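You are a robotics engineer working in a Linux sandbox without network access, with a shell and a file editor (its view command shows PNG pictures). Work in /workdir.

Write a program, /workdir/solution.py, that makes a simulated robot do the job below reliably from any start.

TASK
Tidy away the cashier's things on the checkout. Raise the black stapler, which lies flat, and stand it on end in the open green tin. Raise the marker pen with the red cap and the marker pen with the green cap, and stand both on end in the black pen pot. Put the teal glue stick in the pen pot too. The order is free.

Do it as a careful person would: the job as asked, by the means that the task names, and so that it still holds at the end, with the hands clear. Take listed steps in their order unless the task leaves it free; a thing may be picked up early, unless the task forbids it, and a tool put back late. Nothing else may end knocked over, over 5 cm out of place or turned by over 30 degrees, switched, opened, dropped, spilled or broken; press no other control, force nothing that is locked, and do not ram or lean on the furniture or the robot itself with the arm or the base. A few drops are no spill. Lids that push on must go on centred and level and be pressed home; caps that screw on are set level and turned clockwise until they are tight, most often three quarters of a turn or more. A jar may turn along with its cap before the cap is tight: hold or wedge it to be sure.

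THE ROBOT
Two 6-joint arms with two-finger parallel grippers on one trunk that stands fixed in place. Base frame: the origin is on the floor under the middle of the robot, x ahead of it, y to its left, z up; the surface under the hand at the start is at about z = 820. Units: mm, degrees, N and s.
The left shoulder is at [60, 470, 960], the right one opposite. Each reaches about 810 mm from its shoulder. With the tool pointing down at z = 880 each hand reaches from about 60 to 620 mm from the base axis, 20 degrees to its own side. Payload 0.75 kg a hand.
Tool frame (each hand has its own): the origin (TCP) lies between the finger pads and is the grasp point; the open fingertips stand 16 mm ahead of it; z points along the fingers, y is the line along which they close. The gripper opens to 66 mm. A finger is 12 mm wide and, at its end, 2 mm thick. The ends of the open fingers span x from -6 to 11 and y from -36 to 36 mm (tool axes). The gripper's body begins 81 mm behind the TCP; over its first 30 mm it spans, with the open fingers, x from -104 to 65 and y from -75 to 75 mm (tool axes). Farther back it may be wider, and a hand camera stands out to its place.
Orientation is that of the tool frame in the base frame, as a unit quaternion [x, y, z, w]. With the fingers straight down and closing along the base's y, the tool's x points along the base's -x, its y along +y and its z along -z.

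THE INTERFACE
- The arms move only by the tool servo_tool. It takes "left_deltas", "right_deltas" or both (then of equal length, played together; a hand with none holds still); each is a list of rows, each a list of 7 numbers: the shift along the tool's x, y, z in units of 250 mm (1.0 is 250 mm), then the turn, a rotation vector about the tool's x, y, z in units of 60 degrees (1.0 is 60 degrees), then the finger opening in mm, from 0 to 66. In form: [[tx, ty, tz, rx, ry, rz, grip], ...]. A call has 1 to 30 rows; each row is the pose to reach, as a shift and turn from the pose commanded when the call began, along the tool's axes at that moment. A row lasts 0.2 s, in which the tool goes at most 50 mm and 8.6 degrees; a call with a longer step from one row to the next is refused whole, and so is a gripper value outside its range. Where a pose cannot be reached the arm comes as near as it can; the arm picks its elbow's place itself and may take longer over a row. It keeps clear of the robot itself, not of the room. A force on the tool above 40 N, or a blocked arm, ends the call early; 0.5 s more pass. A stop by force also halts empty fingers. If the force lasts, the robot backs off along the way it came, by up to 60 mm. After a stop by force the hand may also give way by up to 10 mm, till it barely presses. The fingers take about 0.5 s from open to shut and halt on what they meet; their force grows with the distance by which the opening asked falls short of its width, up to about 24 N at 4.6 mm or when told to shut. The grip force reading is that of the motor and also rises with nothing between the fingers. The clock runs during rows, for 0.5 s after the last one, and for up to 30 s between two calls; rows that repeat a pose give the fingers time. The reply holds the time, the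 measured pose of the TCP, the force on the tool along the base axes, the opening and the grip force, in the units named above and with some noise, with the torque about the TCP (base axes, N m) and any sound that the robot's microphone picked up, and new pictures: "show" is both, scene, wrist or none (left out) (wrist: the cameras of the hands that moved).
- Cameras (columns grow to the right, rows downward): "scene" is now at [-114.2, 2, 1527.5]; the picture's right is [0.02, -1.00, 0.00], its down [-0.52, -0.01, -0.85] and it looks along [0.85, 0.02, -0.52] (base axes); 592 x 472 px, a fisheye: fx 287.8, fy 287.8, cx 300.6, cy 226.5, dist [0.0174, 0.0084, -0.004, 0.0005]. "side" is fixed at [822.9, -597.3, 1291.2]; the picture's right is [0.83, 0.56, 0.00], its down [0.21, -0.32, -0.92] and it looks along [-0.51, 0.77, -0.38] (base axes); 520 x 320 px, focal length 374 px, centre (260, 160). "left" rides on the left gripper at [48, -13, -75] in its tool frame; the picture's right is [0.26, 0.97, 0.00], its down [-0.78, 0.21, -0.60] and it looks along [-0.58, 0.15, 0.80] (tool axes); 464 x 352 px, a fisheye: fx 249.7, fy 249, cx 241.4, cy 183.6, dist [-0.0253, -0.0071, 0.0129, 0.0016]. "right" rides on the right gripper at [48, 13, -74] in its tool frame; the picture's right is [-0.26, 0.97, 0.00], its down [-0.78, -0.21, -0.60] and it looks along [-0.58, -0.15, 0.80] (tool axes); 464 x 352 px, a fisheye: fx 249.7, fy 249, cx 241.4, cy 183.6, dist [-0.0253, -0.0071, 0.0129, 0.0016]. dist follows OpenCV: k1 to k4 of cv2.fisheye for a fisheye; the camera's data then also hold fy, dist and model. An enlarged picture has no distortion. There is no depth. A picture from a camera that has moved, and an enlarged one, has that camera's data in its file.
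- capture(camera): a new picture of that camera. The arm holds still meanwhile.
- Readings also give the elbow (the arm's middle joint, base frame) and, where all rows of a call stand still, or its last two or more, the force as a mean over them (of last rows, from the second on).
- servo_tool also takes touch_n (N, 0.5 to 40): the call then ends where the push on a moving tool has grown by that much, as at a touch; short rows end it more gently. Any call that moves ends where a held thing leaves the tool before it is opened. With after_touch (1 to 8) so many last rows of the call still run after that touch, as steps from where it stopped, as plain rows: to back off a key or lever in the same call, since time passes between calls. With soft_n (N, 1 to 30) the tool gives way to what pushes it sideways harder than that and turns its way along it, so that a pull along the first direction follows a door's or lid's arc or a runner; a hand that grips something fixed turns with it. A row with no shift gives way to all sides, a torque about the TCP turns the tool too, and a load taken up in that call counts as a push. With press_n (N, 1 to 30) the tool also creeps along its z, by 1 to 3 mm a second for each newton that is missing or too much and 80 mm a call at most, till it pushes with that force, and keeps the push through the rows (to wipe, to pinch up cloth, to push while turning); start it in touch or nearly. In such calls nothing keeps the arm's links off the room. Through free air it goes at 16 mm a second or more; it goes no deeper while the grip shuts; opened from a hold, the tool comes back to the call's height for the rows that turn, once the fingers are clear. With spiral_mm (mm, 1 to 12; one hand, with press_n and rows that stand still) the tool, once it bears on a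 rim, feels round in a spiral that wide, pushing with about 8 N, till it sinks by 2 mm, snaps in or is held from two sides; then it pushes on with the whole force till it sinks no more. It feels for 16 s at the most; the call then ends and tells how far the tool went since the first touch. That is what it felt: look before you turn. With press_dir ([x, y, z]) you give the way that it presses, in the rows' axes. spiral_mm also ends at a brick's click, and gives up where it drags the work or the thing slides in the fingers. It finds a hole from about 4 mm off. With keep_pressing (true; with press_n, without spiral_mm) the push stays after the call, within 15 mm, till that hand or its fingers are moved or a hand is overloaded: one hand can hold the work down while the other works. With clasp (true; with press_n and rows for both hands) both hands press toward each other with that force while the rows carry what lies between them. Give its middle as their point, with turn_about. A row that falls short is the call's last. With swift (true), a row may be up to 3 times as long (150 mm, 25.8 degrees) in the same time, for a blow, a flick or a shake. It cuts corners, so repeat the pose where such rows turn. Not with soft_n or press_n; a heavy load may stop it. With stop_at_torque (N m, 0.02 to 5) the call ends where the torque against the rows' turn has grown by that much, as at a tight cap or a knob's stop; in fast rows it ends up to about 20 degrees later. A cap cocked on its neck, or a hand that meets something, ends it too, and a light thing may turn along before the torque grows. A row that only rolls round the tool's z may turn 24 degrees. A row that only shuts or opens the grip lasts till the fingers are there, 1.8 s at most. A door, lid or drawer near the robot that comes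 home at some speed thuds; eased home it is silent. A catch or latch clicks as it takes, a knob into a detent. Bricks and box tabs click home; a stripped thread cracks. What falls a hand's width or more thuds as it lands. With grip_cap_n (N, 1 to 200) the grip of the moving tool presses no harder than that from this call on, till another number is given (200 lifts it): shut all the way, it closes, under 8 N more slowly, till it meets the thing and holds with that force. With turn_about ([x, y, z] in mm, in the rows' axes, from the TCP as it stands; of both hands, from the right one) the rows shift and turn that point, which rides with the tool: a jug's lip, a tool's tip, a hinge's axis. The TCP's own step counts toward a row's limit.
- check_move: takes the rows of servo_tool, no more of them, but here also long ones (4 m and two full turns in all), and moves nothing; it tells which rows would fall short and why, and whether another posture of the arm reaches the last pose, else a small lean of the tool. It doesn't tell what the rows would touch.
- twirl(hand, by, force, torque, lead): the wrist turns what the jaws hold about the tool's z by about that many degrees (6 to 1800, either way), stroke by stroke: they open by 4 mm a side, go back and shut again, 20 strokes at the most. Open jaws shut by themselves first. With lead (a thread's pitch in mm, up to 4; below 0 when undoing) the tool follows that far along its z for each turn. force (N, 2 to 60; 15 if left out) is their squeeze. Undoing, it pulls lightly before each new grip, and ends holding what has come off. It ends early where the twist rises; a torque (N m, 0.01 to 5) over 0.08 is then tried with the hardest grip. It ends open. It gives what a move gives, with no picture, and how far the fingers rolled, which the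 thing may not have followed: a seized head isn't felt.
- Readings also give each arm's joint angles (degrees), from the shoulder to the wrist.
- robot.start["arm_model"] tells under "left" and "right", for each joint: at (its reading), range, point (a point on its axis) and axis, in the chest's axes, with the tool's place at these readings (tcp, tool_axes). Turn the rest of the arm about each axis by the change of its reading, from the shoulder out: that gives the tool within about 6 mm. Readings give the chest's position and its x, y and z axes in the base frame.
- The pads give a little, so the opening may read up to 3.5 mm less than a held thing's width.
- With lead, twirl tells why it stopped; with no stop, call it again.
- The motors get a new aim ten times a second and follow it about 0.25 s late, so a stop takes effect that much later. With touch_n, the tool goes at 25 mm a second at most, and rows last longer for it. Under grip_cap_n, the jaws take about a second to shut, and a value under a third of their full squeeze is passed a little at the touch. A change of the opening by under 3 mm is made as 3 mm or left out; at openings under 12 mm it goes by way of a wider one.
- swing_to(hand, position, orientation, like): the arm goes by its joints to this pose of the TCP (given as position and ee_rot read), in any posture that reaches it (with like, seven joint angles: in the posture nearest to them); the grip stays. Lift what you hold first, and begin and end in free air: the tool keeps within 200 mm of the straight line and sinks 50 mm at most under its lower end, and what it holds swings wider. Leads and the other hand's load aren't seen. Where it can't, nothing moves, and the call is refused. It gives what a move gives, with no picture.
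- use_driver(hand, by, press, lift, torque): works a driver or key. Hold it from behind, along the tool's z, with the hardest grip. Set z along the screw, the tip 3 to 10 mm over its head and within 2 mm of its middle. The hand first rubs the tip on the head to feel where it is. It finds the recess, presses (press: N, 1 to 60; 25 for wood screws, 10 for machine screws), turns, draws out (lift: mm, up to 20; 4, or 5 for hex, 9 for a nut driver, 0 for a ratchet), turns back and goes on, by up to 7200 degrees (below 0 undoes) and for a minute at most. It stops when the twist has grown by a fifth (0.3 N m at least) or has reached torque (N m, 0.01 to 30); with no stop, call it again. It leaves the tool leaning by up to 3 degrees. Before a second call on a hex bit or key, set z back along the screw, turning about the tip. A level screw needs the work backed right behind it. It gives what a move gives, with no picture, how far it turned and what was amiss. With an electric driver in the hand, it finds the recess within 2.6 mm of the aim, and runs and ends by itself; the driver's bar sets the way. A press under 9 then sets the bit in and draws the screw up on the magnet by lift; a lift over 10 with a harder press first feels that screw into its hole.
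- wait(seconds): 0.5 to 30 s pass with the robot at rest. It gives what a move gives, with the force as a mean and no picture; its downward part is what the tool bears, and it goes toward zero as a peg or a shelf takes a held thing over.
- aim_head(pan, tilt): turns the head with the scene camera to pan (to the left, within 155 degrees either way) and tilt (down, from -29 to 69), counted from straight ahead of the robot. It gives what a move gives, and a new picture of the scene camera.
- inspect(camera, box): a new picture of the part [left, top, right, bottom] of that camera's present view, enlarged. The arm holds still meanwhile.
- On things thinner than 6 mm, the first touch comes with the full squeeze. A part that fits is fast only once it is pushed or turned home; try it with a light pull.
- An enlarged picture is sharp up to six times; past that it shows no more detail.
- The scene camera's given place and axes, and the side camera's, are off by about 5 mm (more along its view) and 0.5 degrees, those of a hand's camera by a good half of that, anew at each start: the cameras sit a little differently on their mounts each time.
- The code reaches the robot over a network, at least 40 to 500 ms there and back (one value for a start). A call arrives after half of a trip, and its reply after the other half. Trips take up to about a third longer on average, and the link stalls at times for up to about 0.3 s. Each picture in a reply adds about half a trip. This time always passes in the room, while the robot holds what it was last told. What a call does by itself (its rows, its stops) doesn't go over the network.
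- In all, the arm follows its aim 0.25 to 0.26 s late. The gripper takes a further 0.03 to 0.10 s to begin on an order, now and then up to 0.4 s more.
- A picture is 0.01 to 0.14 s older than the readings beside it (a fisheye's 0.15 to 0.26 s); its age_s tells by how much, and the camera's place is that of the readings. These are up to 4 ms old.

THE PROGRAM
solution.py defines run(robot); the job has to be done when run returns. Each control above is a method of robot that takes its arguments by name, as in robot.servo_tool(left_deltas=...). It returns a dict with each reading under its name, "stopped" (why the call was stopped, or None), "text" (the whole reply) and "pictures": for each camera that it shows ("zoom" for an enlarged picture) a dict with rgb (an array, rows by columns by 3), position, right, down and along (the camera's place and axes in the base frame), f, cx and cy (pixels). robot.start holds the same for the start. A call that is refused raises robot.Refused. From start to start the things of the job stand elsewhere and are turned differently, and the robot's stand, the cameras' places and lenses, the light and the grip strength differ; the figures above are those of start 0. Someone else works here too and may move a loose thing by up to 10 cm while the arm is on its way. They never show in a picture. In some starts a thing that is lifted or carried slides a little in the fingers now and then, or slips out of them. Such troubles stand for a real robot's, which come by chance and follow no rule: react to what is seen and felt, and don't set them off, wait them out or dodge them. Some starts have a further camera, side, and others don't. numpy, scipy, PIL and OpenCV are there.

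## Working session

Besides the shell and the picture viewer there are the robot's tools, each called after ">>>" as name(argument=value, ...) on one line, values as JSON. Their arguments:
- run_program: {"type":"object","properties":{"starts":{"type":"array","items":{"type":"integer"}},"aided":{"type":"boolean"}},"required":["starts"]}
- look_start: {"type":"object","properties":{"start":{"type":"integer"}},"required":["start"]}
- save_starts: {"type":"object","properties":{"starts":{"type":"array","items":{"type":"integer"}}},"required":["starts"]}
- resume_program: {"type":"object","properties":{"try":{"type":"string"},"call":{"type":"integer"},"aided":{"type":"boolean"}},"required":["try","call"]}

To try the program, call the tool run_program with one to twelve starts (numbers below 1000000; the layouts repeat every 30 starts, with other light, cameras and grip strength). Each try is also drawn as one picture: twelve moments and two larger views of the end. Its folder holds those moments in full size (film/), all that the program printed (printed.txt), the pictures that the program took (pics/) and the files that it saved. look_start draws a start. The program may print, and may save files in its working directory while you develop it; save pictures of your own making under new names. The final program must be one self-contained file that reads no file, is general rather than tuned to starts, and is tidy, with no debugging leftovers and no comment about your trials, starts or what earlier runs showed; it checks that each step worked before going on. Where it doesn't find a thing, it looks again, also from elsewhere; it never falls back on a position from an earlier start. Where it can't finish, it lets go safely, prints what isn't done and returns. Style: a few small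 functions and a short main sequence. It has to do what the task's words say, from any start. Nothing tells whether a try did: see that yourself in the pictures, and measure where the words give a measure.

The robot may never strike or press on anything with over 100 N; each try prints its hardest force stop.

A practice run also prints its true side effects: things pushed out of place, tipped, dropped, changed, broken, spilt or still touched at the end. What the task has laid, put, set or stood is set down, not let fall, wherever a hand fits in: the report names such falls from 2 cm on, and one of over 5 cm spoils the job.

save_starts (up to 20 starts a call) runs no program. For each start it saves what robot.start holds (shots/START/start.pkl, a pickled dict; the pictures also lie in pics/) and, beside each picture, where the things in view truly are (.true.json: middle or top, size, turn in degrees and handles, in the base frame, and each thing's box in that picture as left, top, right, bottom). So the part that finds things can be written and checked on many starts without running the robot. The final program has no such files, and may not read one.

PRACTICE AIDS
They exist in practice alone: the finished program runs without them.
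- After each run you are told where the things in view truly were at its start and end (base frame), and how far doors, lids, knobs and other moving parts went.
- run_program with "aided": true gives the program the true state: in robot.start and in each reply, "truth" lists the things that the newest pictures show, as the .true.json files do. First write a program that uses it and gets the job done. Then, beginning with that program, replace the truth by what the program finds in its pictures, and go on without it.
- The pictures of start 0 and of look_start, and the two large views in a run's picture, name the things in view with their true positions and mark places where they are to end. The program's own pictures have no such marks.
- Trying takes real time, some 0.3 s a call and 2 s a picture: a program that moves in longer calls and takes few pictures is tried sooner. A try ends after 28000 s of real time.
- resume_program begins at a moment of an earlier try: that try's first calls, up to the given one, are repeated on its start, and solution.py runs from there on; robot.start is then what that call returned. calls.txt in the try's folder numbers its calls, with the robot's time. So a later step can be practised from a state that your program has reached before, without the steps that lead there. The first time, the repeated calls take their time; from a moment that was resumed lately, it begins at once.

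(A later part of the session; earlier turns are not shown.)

```bash
cd /workdir && cut -c1-210 runs/013_start0/dev.txt | head -120
```

```text
   5.2 c5   find#0 green tin [582.2  10.4 875. ] d [-2.8  0.4 -0. ] x [ 0. -0. 10.] sup 0.66 
   5.2 c6   find#1 green tin [582.3  10.1 875. ] d [-86.7   0.1   0. ] x [ 0. -0. 10.] sup 0.66 
   5.2 c7   find#2 pen pot [427.6  -7.  869. ] d [-3.4 -3.   0. ] x [-0. -0. 10.] sup 0.50 
   5.2 c8   find#3 pen pot [492.4 260.6 869. ] d [-22.6 -57.4   0. ] x [-0.  0. 10.] sup 0.08 
   5.2 c9   find#4 stapler [479.  267.3 850. ] d [-1.  -1.7 -0. ] x [ 5.5  8.4 -0. ] sup 0.83 err [-5.   3.3 14. ] tilt 0 yaw 57.0
   5.2 c10   find#5 stapler [479.1 267.5 850. ] d [-0.9 -1.5 -0. ] x [ 5.4  8.4 -0. ] sup 0.83 err [-4.9  3.5 14. ] tilt 0 yaw 57.0
   5.2 c11   find#6 glue stick [ 426.6 -164.8  868.5] d [-4.4  0.2  0. ] x [-0. -0. 10.] sup 0.86 err [-5.4  0.2  0.5] tilt 0 yaw -113.0
   5.2 c12   find#7 glue stick [522.4 -43.6 868.5] d [-97.6 -25.6  -0. ] x [ 0. -0. 10.] sup 0.10 err [ 90.4 121.4   0.5] tilt 0 yaw -113.0
   5.2 c13   find#8 glue stick [ 426.5 -165.1  868.5] d [-88.5  27.9  36.2] x [-0. -0. 10.] sup 0.86 err [-5.5 -0.1  0.5] tilt 0 yaw -113.0
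   5.2 c14   find#9 glue stick [ 426.7 -165.1  868.5] d [-32.3   6.9  36.2] x [ 0. -0. 10.] sup 0.86 err [-5.3 -0.1  0.5] tilt 0 yaw -113.0
   5.2 c15   find#10 red marker [ 583.9 -136.4  829. ] d [-1.1  0.6 -0. ] x [ -0.7 -10.   -0. ] sup 0.71 err [-7.1  1.6 -0. ] tilt 0 yaw -95.0
   5.2 c16   find#11 red marker [ 583.6 -136.8  829. ] d [19.6 84.2 -0. ] x [ -0.7 -10.    0. ] sup 0.71 err [-7.4  1.2 -0. ] tilt 0 yaw -95.0
   5.2 c17   find#12 green marker [365.8 259.  829. ] d [-2.2 -3.  -0. ] x [ 1.3 -9.9  0. ] sup 0.88 err [-4.2  4.  -0. ] tilt 0 yaw -82.0
   5.2 c18   find#13 green marker [366.1 259.  829. ] d [-15.9  88.   -0. ] x [ 1.3 -9.9 -0. ] sup 0.88 err [-3.9  4.  -0. ] tilt 0 yaw -82.0
   5.2 c18 PLAN#14 stapler left cost 7.5 e-1 s44 t21 A [  0. 120.   0.] 0.5s
  24.8 c21   find#15 stapler [484.7 250.7 847.2] d [  5.7 -16.7  -2.8] x [ 5.3  8.4 -0.6] sup 0.85 err [  0.7 -13.3  11.2] tilt 0 yaw 57.0
  27.1 c22   settle l n 1 goal [453.  200.7 897.7] err [-1.  -0.2 -2.4] rot 0.2 above -0.8  F [2.7, -3.7, 6.1] w 62.0
  27.1 c23   fit#16 stapler d [-2.   4.5 -5.5] rot [1.6 0.6 0.6] sup [0.64] err [-1.3 -8.8  5.6] tilt 0 yaw 57.0
  29.1 c24   settle l n 1 goal [459.6 217.7 842.5] err [ 0.2  0.3 -1.4] rot 0.4 above 0.1  F [3.7, -3.9, 5.6] w 62.0
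  30.4 c25   grip l 0 w 37.2 f 23.6
  39.5 c31   find#17 green tin [582.8  10.8 875. ] d [0.5 0.4 0. ] x [ 0.  0. 10.] sup 0.58 err [-7.2  1.8 -0. ] tilt 0 yaw -69.0
  39.5 c31   fit#18 green tin d [26.3 31.1 25.6] rot [ 3.2 -3.   0.8] sup [0.49] err [19.1 32.9 25.6] tilt 0 yaw -69.0
  39.5 c31   fit#19 stapler d [  0.7 -14.5 -10.5] rot [-7.5 -7.3 -8.8] sup [0.71, 0.62] err [-12.9  13.8  -0.8] tilt 100 yaw -54.0
  45.1 c35   settle l n 4 goal [ 582.5   26.5 1100.7] err [0.3 0.8 0.7] rot 0.2 above -50.8  F [1.8, -2.5, -9.6] w 28.0
  45.1 c37   find#20 green tin [582.2  10.2 875. ] d [-0.5 -0.7 -0. ] x [-0.  0. 10.] sup 0.62 err [-7.8  1.2 -0. ] tilt 0 yaw -69.0
  45.1 c37   fit#21 green tin d [27.  30.2 25. ] rot [ 3.4 -2.  -0.8] sup [0.63] err [19.2 31.4 25. ] tilt 0 yaw -69.0
  45.1 c37   fit#22 stapler d [-0.4  5.2 -0.6] rot [ 1.5 -0.3  0.5] sup [0.74, 0.57] err [-16.5  12.1   4. ] tilt 89 yaw 80.0
  50.6 c41   settle l n 4 goal [ 582.7   22.1 1073.2] err [ 0.4 -0.3  1.4] rot 0.4 above -51.9  F [0.6, -0.2, -9.8] w 27.6
  50.6 c43   find#23 green tin [582.7  10.7 875. ] d [0.4 0.6 0.1] x [ 0. -0. 10.] sup 0.52 err [-7.3  1.7  0. ] tilt 0 yaw -69.0
  50.6 c43   fit#24 green tin d [25.2 28.7 26.1] rot [ 3.5 -2.7 -0.5] sup [0.5] err [17.9 30.4 26.2] tilt 0 yaw -69.0
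  50.6 c43   fit#25 stapler d [-2.4  5.5 -7.6] rot [ 3.7  3.1 -0.3] sup [0.73, 0.52] err [-13.6  12.8   0.7] tilt 85 yaw 130.0
  55.0 c46   settle l n 3 goal [ 582.1   21.4 1081.1] err [-0.1  0.6 -0.9] rot 0.6 above -41.4  F [15.3, -12.1, -3.5] w 27.6
  61.9 c51   settle l n 5 goal [ 582.1   21.4 1051.1] err [-0.3  0.9 -2.4] rot 0.4 above -45.9  F [14.0, -8.4, -5.7] w 27.6
  65.8 c52   settle l n 1 goal [586.4  14.1 963.1] err [ 1.6 -0.1 32.4] rot 3.0 above 34.6 BEAR F [2.1, 1.6, 17.3] w 27.2
  75.6 c55 STOP stopped in row 7 (left hand): the force on the tool passed its limit at 43 N (the readings are from after the stop); the commanded pose is now the measured one
  75.6 c57   find#26 green tin [581.5  11.1 875. ] d [-1.1  0.4 -0.1] x [ 0. -0. 10.] sup 0.66 err [-6.5  1.1 -0. ] tilt 0 yaw -68.0
  75.6 c58   find#27 pen pot [428.2  -6.7 869. ] d [0.6 0.2 0. ] x [ 0. -0. 10.] sup 0.49 err [-7.8  0.3  0. ] tilt 0 yaw 14.0
  75.6 c59   find#28 stapler [375.7 257.3 850. ] d [-103.3  -10.     0. ] x [-1.2  9.9 -0. ] sup 0.19 err [-93.3  22.3 -30. ] tilt 41 yaw 56.0
  75.6 c60   find#29 stapler [430.5 246.4 850. ] d [-112.5   -8.6    0. ] x [9.3 3.7 0. ] sup 0.21 err [-38.5  11.4 -30. ] tilt 41 yaw 56.0
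  75.6 c61   find#30 stapler [422.3 -35.2 850. ] d [19.3 -3.2 -0. ] x [-5.   8.7 -0. ] sup 0.20 err [ -46.7 -270.2  -30. ] tilt 41 yaw 56.0
  75.6 c62   find#31 stapler [ 259.2 -575.9  850. ] d [-70.8 -75.9  30. ] x [-0. 10. -0.] sup 0.21 err [-209.8 -810.9  -30. ] tilt 41 yaw 56.0
  75.6 c63   find#32 stapler [ 400.8 -221.2  850. ] d [70.8 78.8 30. ] x [ 4.9  8.7 -0. ] sup 0.07 err [ -68.2 -456.2  -30. ] tilt 41 yaw 56.0
  75.6 c64   find#33 stapler [408.7 -36.1 850. ] d [78.7 63.9 30. ] x [ 4.1  9.1 -0. ] sup 0.20 err [ -60.3 -271.1  -30. ] tilt 41 yaw 56.0
  75.6 c65   find#34 stapler [396.2  21.4 850. ] d [ 66.2 -78.6  30. ] x [-3.9  9.2 -0. ] sup 0.19 err [ -72.8 -213.6  -30. ] tilt 41 yaw 56.0
  75.6 c66   find#35 stapler [377.  243.7 850. ] d [ 47.  -56.3  30. ] x [-1.2  9.9 -0. ] sup 0.18 err [-92.    8.7 -30. ] tilt 41 yaw 56.0
  75.6 c67   find#36 stapler [451.9 534.8 850. ] d [121.9  34.8  30. ] x [-9.6  2.7 -0. ] sup 0.05 err [-17.1 299.8 -30. ] tilt 41 yaw 56.0
  75.6 c68   find#37 stapler [ 584.1 -425.9  850. ] d [64.1 74.1 30. ] x [-2.1  9.8  0. ] sup 0.35 err [ 115.1 -660.9  -30. ] tilt 41 yaw 56.0
  75.6 c69   find#38 stapler [ 585.9 -429.7  850.1] d [  65.9 -129.7   30.1] x [-2.2  9.8 -0. ] sup 0.34 err [ 116.9 -664.7  -29.9] tilt 41 yaw 56.0
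  75.6 c70   find#39 stapler [410.1 -36.9 850. ] d [-109.9   63.1   30. ] x [3.6 9.3 0. ] sup 0.20 err [ -58.9 -271.9  -30. ] tilt 41 yaw 56.0
  75.6 c71   find#40 stapler [612.   38.8 850. ] d [ 92.  -61.2  30. ] x [10.   0.7  0. ] sup 0.22 err [ 143.  -196.2  -30. ] tilt 41 yaw 56.0
  75.6 c72   find#41 stapler [423.8 251.3 850. ] d [-96.2 -48.7  30. ] x [ 8.9  4.6 -0. ] sup 0.13 err [-45.2  16.3 -30. ] tilt 41 yaw 56.0
  75.6 c73   find#42 stapler [577.8 532.4 850. ] d [57.8 32.4 30. ] x [ 6.4 -7.7 -0. ] sup 0.22 err [108.8 297.4 -30. ] tilt 41 yaw 56.0
  75.6 c74   find#43 stapler [ 587.  -429.6  850. ] d [-113.    70.4   30. ] x [-2.4  9.7  0. ] sup 0.40 err [ 118.  -664.6  -30. ] tilt 41 yaw 56.0
  75.6 c75   find#44 stapler [ 588.7 -185.   850. ] d [-111.3  115.    30. ] x [ 1.4  9.9 -0. ] sup 0.11 err [ 119.7 -420.   -30. ] tilt 41 yaw 56.0
  75.6 c76   find#45 stapler [616.9 -12.7 850. ] d [-83.1  87.3  30. ] x [-10.    0.7  -0. ] sup 0.24 err [ 147.9 -247.7  -30. ] tilt 41 yaw 56.0
  75.6 c77   find#46 stapler [611.4  39.8 850. ] d [-88.6 -60.2  30. ] x [ 9.9  1.2 -0. ] sup 0.25 err [ 142.4 -195.2  -30. ] tilt 41 yaw 56.0
  75.6 c78   find#47 stapler [590.3 389.3 850. ] d [-109.7   89.3   30. ] x [8.8 4.8 0. ] sup 0.05 err [121.3 154.3 -30. ] tilt 41 yaw 56.0
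  75.6 c79   find#48 stapler [582.5 523.2 850. ] d [-117.5   23.2   30. ] x [ 6.1 -7.9 -0. ] sup 0.26 err [113.5 288.2 -30. ] tilt 41 yaw 56.0
  75.6 c80   find#49 glue stick [ 426.4 -164.8  868.5] d [-0.1  0.3  0. ] x [ 0. -0. 10.] sup 0.82 err [-5.6  0.2  0.5] tilt 0 yaw -113.0
  75.6 c81   find#50 red marker [ 583.9 -136.8  829. ] d [ 0.  -0.4 -0. ] x [ -0.7 -10.   -0. ] sup 0.71 err [-7.1  1.2 -0. ] tilt 0 yaw -95.0
  75.6 c82   find#51 green marker [365.6 259.1 829. ] d [-0.4  0.   0. ] x [ 1.3 -9.9 -0. ] sup 0.88 err [-4.4  4.1  0. ] tilt 0 yaw -82.0
  75.6 c84   find#52 green tin [581.1  11.5 875. ] d [-0.4  0.3  0. ] x [-0. -0. 10.] sup 0.66 err [-6.9  1.5  0. ] tilt 0 yaw -68.0
  75.6 c85   find#53 pen pot [427.4  -6.6 869. ] d [-0.8  0.2  0. ] x [-0. -0. 10.] sup 0.52 err [-8.6  0.4  0. ] tilt 0 yaw 14.0
  75.6 c86   find#54 stapler [428.7 245.5 850. ] d [-114.3   -9.5    0. ] x [ 9.3  3.7 -0. ] sup 0.22 err [-40.3  10.5 -30. ] tilt 41 yaw 56.0
  75.6 c87   find#55 stapler [640.8 747.5 850. ] d [125.8  65.5  -0. ] x [ 6.3  7.8 -0. ] sup 0.23 err [171.8 512.5 -30. ] tilt 41 yaw 56.0
  75.6 c88   find#56 stapler [ 259.4 -576.   850. ] d [-70.6 -76.   30. ] x [  0.1 -10.    0. ] sup 0.20 err [-209.6 -811.   -30. ] tilt 41 yaw 56.0
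  75.6 c89   find#57 stapler [ 449.5 -223.6  850. ] d [119.5  76.4  30. ] x [ 2.9 -9.6 -0. ] sup 0.08 err [ -19.5 -458.6  -30. ] tilt 41 yaw 56.0
  75.6 c90   find#58 stapler [409.2 -34.3 850. ] d [79.2 65.7 30. ] x [ 4.1  9.1 -0. ] sup 0.20 err [ -59.8 -269.3  -30. ] tilt 41 yaw 56.0
  75.6 c91   find#59 stapler [397.5  22.5 850. ] d [ 67.5 -77.5  30. ] x [-3.5  9.4  0. ] sup 0.18 err [ -71.5 -212.5  -30. ] tilt 41 yaw 56.0
  75.6 c92   find#60 stapler [377.1 244.3 850. ] d [ 47.1 -55.7  30. ] x [-1.2  9.9  0. ] sup 0.18 err [-91.9   9.3 -30. ] tilt 41 yaw 56.0
  75.6 c93   find#61 stapler [450.8 536.4 850. ] d [120.8  36.4  30. ] x [-9.6  3.   0. ] sup 0.06 err [-18.2 301.4 -30. ] tilt 41 yaw 56.0
  75.6 c94   find#62 stapler [ 584.1 -425.2  850. ] d [64.1 74.8 30. ] x [-2.1  9.8  0. ] sup 0.32 err [ 115.1 -660.2  -30. ] tilt 41 yaw 56.0
  75.6 c95   find#63 stapler [ 585.9 -429.2  850. ] d [  65.9 -129.2   30. ] x [-2.2  9.8  0. ] sup 0.36 err [ 116.9 -664.2  -30. ] tilt 41 yaw 56.0
  75.6 c96   find#64 stapler [408.8 -35.9 850. ] d [-111.2   64.1   30. ] x [ 4.   9.2 -0. ] sup 0.21 err [ -60.2 -270.9  -30. ] tilt 41 yaw 56.0
  75.6 c97   find#65 stapler [626.8  39.6 850. ] d [106.8 -60.4  30. ] x [-10.   -0.7  -0. ] sup 0.25 err [ 157.8 -195.4  -30. ] tilt 41 yaw 56.0
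  75.6 c98   find#66 stapler [425.9 252.4 850. ] d [-94.1 -47.6  30. ] x [ 8.9  4.7 -0. ] sup 0.15 err [-43.1  17.4 -30. ] tilt 41 yaw 56.0
  75.6 c99   find#67 stapler [579.2 529.4 850. ] d [59.2 29.4 30. ] x [ 6.3 -7.8 -0. ] sup 0.24 err [110.2 294.4 -30. ] tilt 41 yaw 56.0
  75.6 c100   find#68 stapler [ 587.4 -429.   850. ] d [-112.6   71.    30. ] x [-2.3  9.7  0. ] sup 0.36 err [ 118.4 -664.   -30. ] tilt 41 yaw 56.0
  75.6 c101   find#69 stapler [ 586.9 -196.8  850. ] d [-113.1  103.2   30. ] x [ 1.5  9.9 -0. ] sup 0.10 err [ 117.9 -431.8  -30. ] tilt 41 yaw 56.0
  75.6 c102   find#70 stapler [614.  -12.6 850. ] d [-86.   87.4  30. ] x [-10.    0.8   0. ] sup 0.24 err [ 145.  -247.6  -30. ] tilt 41 yaw 56.0
  75.6 c103   find#71 stapler [621.2  39.3 850. ] d [-78.8 -60.7  30. ] x [-10.   -0.8  -0. ] sup 0.25 err [ 152.2 -195.7  -30. ] tilt 41 yaw 56.0
  75.6 c104   find#72 stapler [590.  387.9 850. ] d [-110.    87.9   30. ] x [9.6 2.7 0. ] sup 0.05 err [121.  152.9 -30. ] tilt 41 yaw 56.0
  75.6 c105   find#73 stapler [582.7 522.8 850. ] d [-117.3   22.8   30. ] x [ 6.1 -7.9 -0. ] sup 0.27 err [113.7 287.8 -30. ] tilt 41 yaw 56.0
  75.6 c106   find#74 glue stick [ 426.3 -164.9  868.5] d [-0.2 -0.1 -0. ] x [ 0. -0. 10.] sup 0.83 err [-5.7  0.1  0.5] tilt 0 yaw -113.0
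  75.6 c107   find#75 red marker [ 584.  -136.9  829. ] d [ 0.1 -0.1  0. ] x [ -0.7 -10.   -0. ] sup 0.71 err [-7.   1.1 -0. ] tilt 0 yaw -95.0
  75.6 c108   find#76 green marker [365.8 259.1 829. ] d [ 0.2  0.  -0. ] x [ 1.3 -9.9  0. ] sup 0.88 err [-4.2  4.1 -0. ] tilt 0 yaw -82.0
  75.6 c108 PLAN#77 glue stick right cost 6.8 e+1 s36 t63 A [60. 72.  0.] 3.7s
 118.2 c111   find#78 glue stick [ 443.5 -156.5  860.7] d [17.3  8.5 -7.8] x [-0.5 -0.1 10. ] sup 0.75 err [11.5  8.5 -7.3] tilt 0 yaw -113.0
 121.8 c113   settle r n 2 goal [ 434.5 -190.   941.2] err [ 0.6  0.4 -0.6] rot 0.3 above -5.6  F [-12.2, -7.9, -1.5] w 55.2
 121.8 c114   fit#79 glue stick d [-6.4 -2.3  0.4] rot [ 0.6 -1.1  0.6] sup [0.76] err [ 5.2  6.3 -6.9] tilt 0 yaw -113.0
 125.1 c117   settle r n 3 goal [ 435.1 -166.5  897.1] err [-0.6 -0.1 -1. ] rot 0.6 above -7.0  F [-11.9, -7.7, -0.1] w 55.2
 126.5 c118   grip r 0 w 23.6 f 24.3
 134.3 c123   find#80 pen pot [427.6  -6.7 869. ] d [ 0.2 -0.1 -0.1] x [-0.  0. 10.] sup 0.47 err [-8.4  0.3 -0. ] tilt 0 yaw 14.0
 134.3 c123   fit#81 pen pot d [-38.3 -10.  -15.8] rot [ 0.1  3.4 -2.5] sup [0.17] err [-46.7  -9.7 -15.8] tilt 0 yaw 14.0
 134.3 c123   fit#82 glue stick d [-13.4 -11.5 -11.5] rot [-0.7  3.5  2.8] sup [0.34, 0.0] err [-14.3   3.2 -15.5] tilt 3 yaw -118.0
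 137.8 c126   settle r n 3 goal [ 438.2    0.7 1053.8] err [-1.   0.1  0.7] rot 0.5 above -9.8  F [-14.3, -18.1, -8.6] w 23.6
 137.8 c128   find#83 pen pot [427.8  -6.6 869. ] d [0.2 0.1 0. ] x [ 0.  0. 10.] sup 0.43 err [-8.2  0.4 -0. ] tilt 0 yaw 14.0
 137.8 c128   fit#84 pen pot d [-37.7  -9.8 -15.8] rot [-0.5  4.2 -1.5] sup [0.2] err [-45.9  -9.4 -15.8] tilt 0 yaw 14.0
 137.8 c128   fit#85 glue stick d [ 3.5 22.2 14.2] rot [5.8 5.4 2. ] sup [0.3, 0.18] err [-11.   27.   -1.7] tilt 6 yaw -120.0
 145.1 c134   settle r n 6 goal [ 431.1  -18.  1013.7] err [ -2.4  -4.7 -13.5] rot 1.7 above -27.6  F [14.0, 17.0, 0.5] w 23.6
 145.1 c136   find#86 pen pot [427.4  -6.3 869. ] d [-0.3  0.3  0. ] x [ 0.  0. 10.] sup 0.43 err [-8.6  0.7  0. ] tilt 0 yaw 14.0
 145.1 c136   fit#87 pen pot d [-37.6 -11.2 -14.7] rot [-0.4  3.8 -1.8] sup [0.2] err [-46.2 -10.5 -14.7] tilt 0 yaw 14.0
 145.1 c136   fit#88 glue stick d [-15.2   9.   -7.2] rot [3.3 4.3 0.7] sup [0.14, 0.09] err [-25.1  36.  -11.9] tilt 11 yaw -121.0
 149.0 c139   settle r n 3 goal [ 442.2  -24.6 1023.3] err [-0.6  1.  -0.4] rot 0.4 above -10.8  F [-12.2, -15.8, -6.9] w 23.6
 150.8 c140   settle r n 1 goal [442.2 -24.6 993.3] err [-1.6  0.7  4.4] rot 1.1 above 10.6 BEAR F [6.0, 8.7, 17.4] w 23.6
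 156.5 c144   settle r n 4 goal [446.9 -16.4 917.3] err [ 0.3 -0.  -1.2] rot 0.3 above -33.2  F [2.2, 1.4, -6.1] w 23.6
 157.9 c145   grip r 34 w 32.8 f 0.2
 173.4 c154   find#89 green tin [581.   11.3 875. ] d [-0.1 -0.2 -0. ] x [ 0. -0. 10.] sup 0.58 
 173.4 c155   find#90 pen pot [438.3 -34.8 869.1] d [ 10.8 -28.5   0. ] x [ 0. -0. 10.] sup 0.57 
 173.4 c156   find#91 stapler [546.3 493.8 850. ] d [-3.7  7.8  0. ] x [ 7.8 -6.3 -0. ] sup 0.20 err [ 284.3   17.8 -241. ] tilt 73 yaw 10.0
 173.4 c157   find#92 stapler [498.1 719.8 850. ] d [-23.9 -18.2  -0. ] x [ 6.2  7.9 -0. ] sup 0.26 err [ 236.1  243.8 -241. ] tilt 73 yaw 10.0
 173.4 c158   find#93 stapler [ 259.1 -578.2  850. ] d [-70.9 -78.2  30. ] x [  0.3 -10.   -0. ] sup 0.19 err [   -2.9 -1054.2  -241. ] tilt 73 yaw 10.0
 173.4 c159   find#94 stapler [ 452.3 -341.6  850. ] d [122.3 -41.6  30. ] x [-9.9  1.2 -0. ] sup 0.02 err [ 190.3 -817.6 -241. ] tilt 73 yaw 10.0
 173.4 c160   find#95 stapler [418.8 -16.1 850. ] d [88.8 83.9 30. ] x [ 9.9  1.1 -0. ] sup 0.25 err [ 156.8 -492.1 -241. ] tilt 73 yaw 10.0
 173.4 c161   find#96 stapler [412.6 -17.9 850. ] d [  82.6 -117.9   30. ] x [ 9.9  1.4 -0. ] sup 0.23 err [ 150.6 -493.9 -241. ] tilt 73 yaw 10.0
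 173.4 c162   find#97 stapler [378. 242. 850.] d [ 48. -58.  30.] x [-1.2  9.9  0. ] sup 0.16 err [ 116. -234. -241.] tilt 73 yaw 10.0
 173.4 c163   find#98 stapler [405.4 619.9 850. ] d [ 75.4 119.9  30. ] x [-7.7 -6.4  0. ] sup 0.10 err [ 143.4  143.9 -241. ] tilt 73 yaw 10.0
 173.4 c164   find#99 stapler [ 585.5 -426.6  850.1] d [65.5 73.4 30.1] x [-2.2  9.8 -0. ] sup 0.30 err [ 323.5 -902.6 -240.9] tilt 73 yaw 10.0
 173.4 c165   find#100 stapler [ 585.1 -426.2  850. ] d [  65.1 -126.2   30. ] x [-2.2  9.8 -0. ] sup 0.33 err [ 323.1 -902.2 -241. ] tilt 73 yaw 10.0
 173.4 c166   find#101 stapler [461.9 -12.9 850. ] d [-58.1  87.1  30. ] x [10.  0. -0.] sup 0.27 err [ 199.9 -488.9 -241. ] tilt 73 yaw 10.0
```

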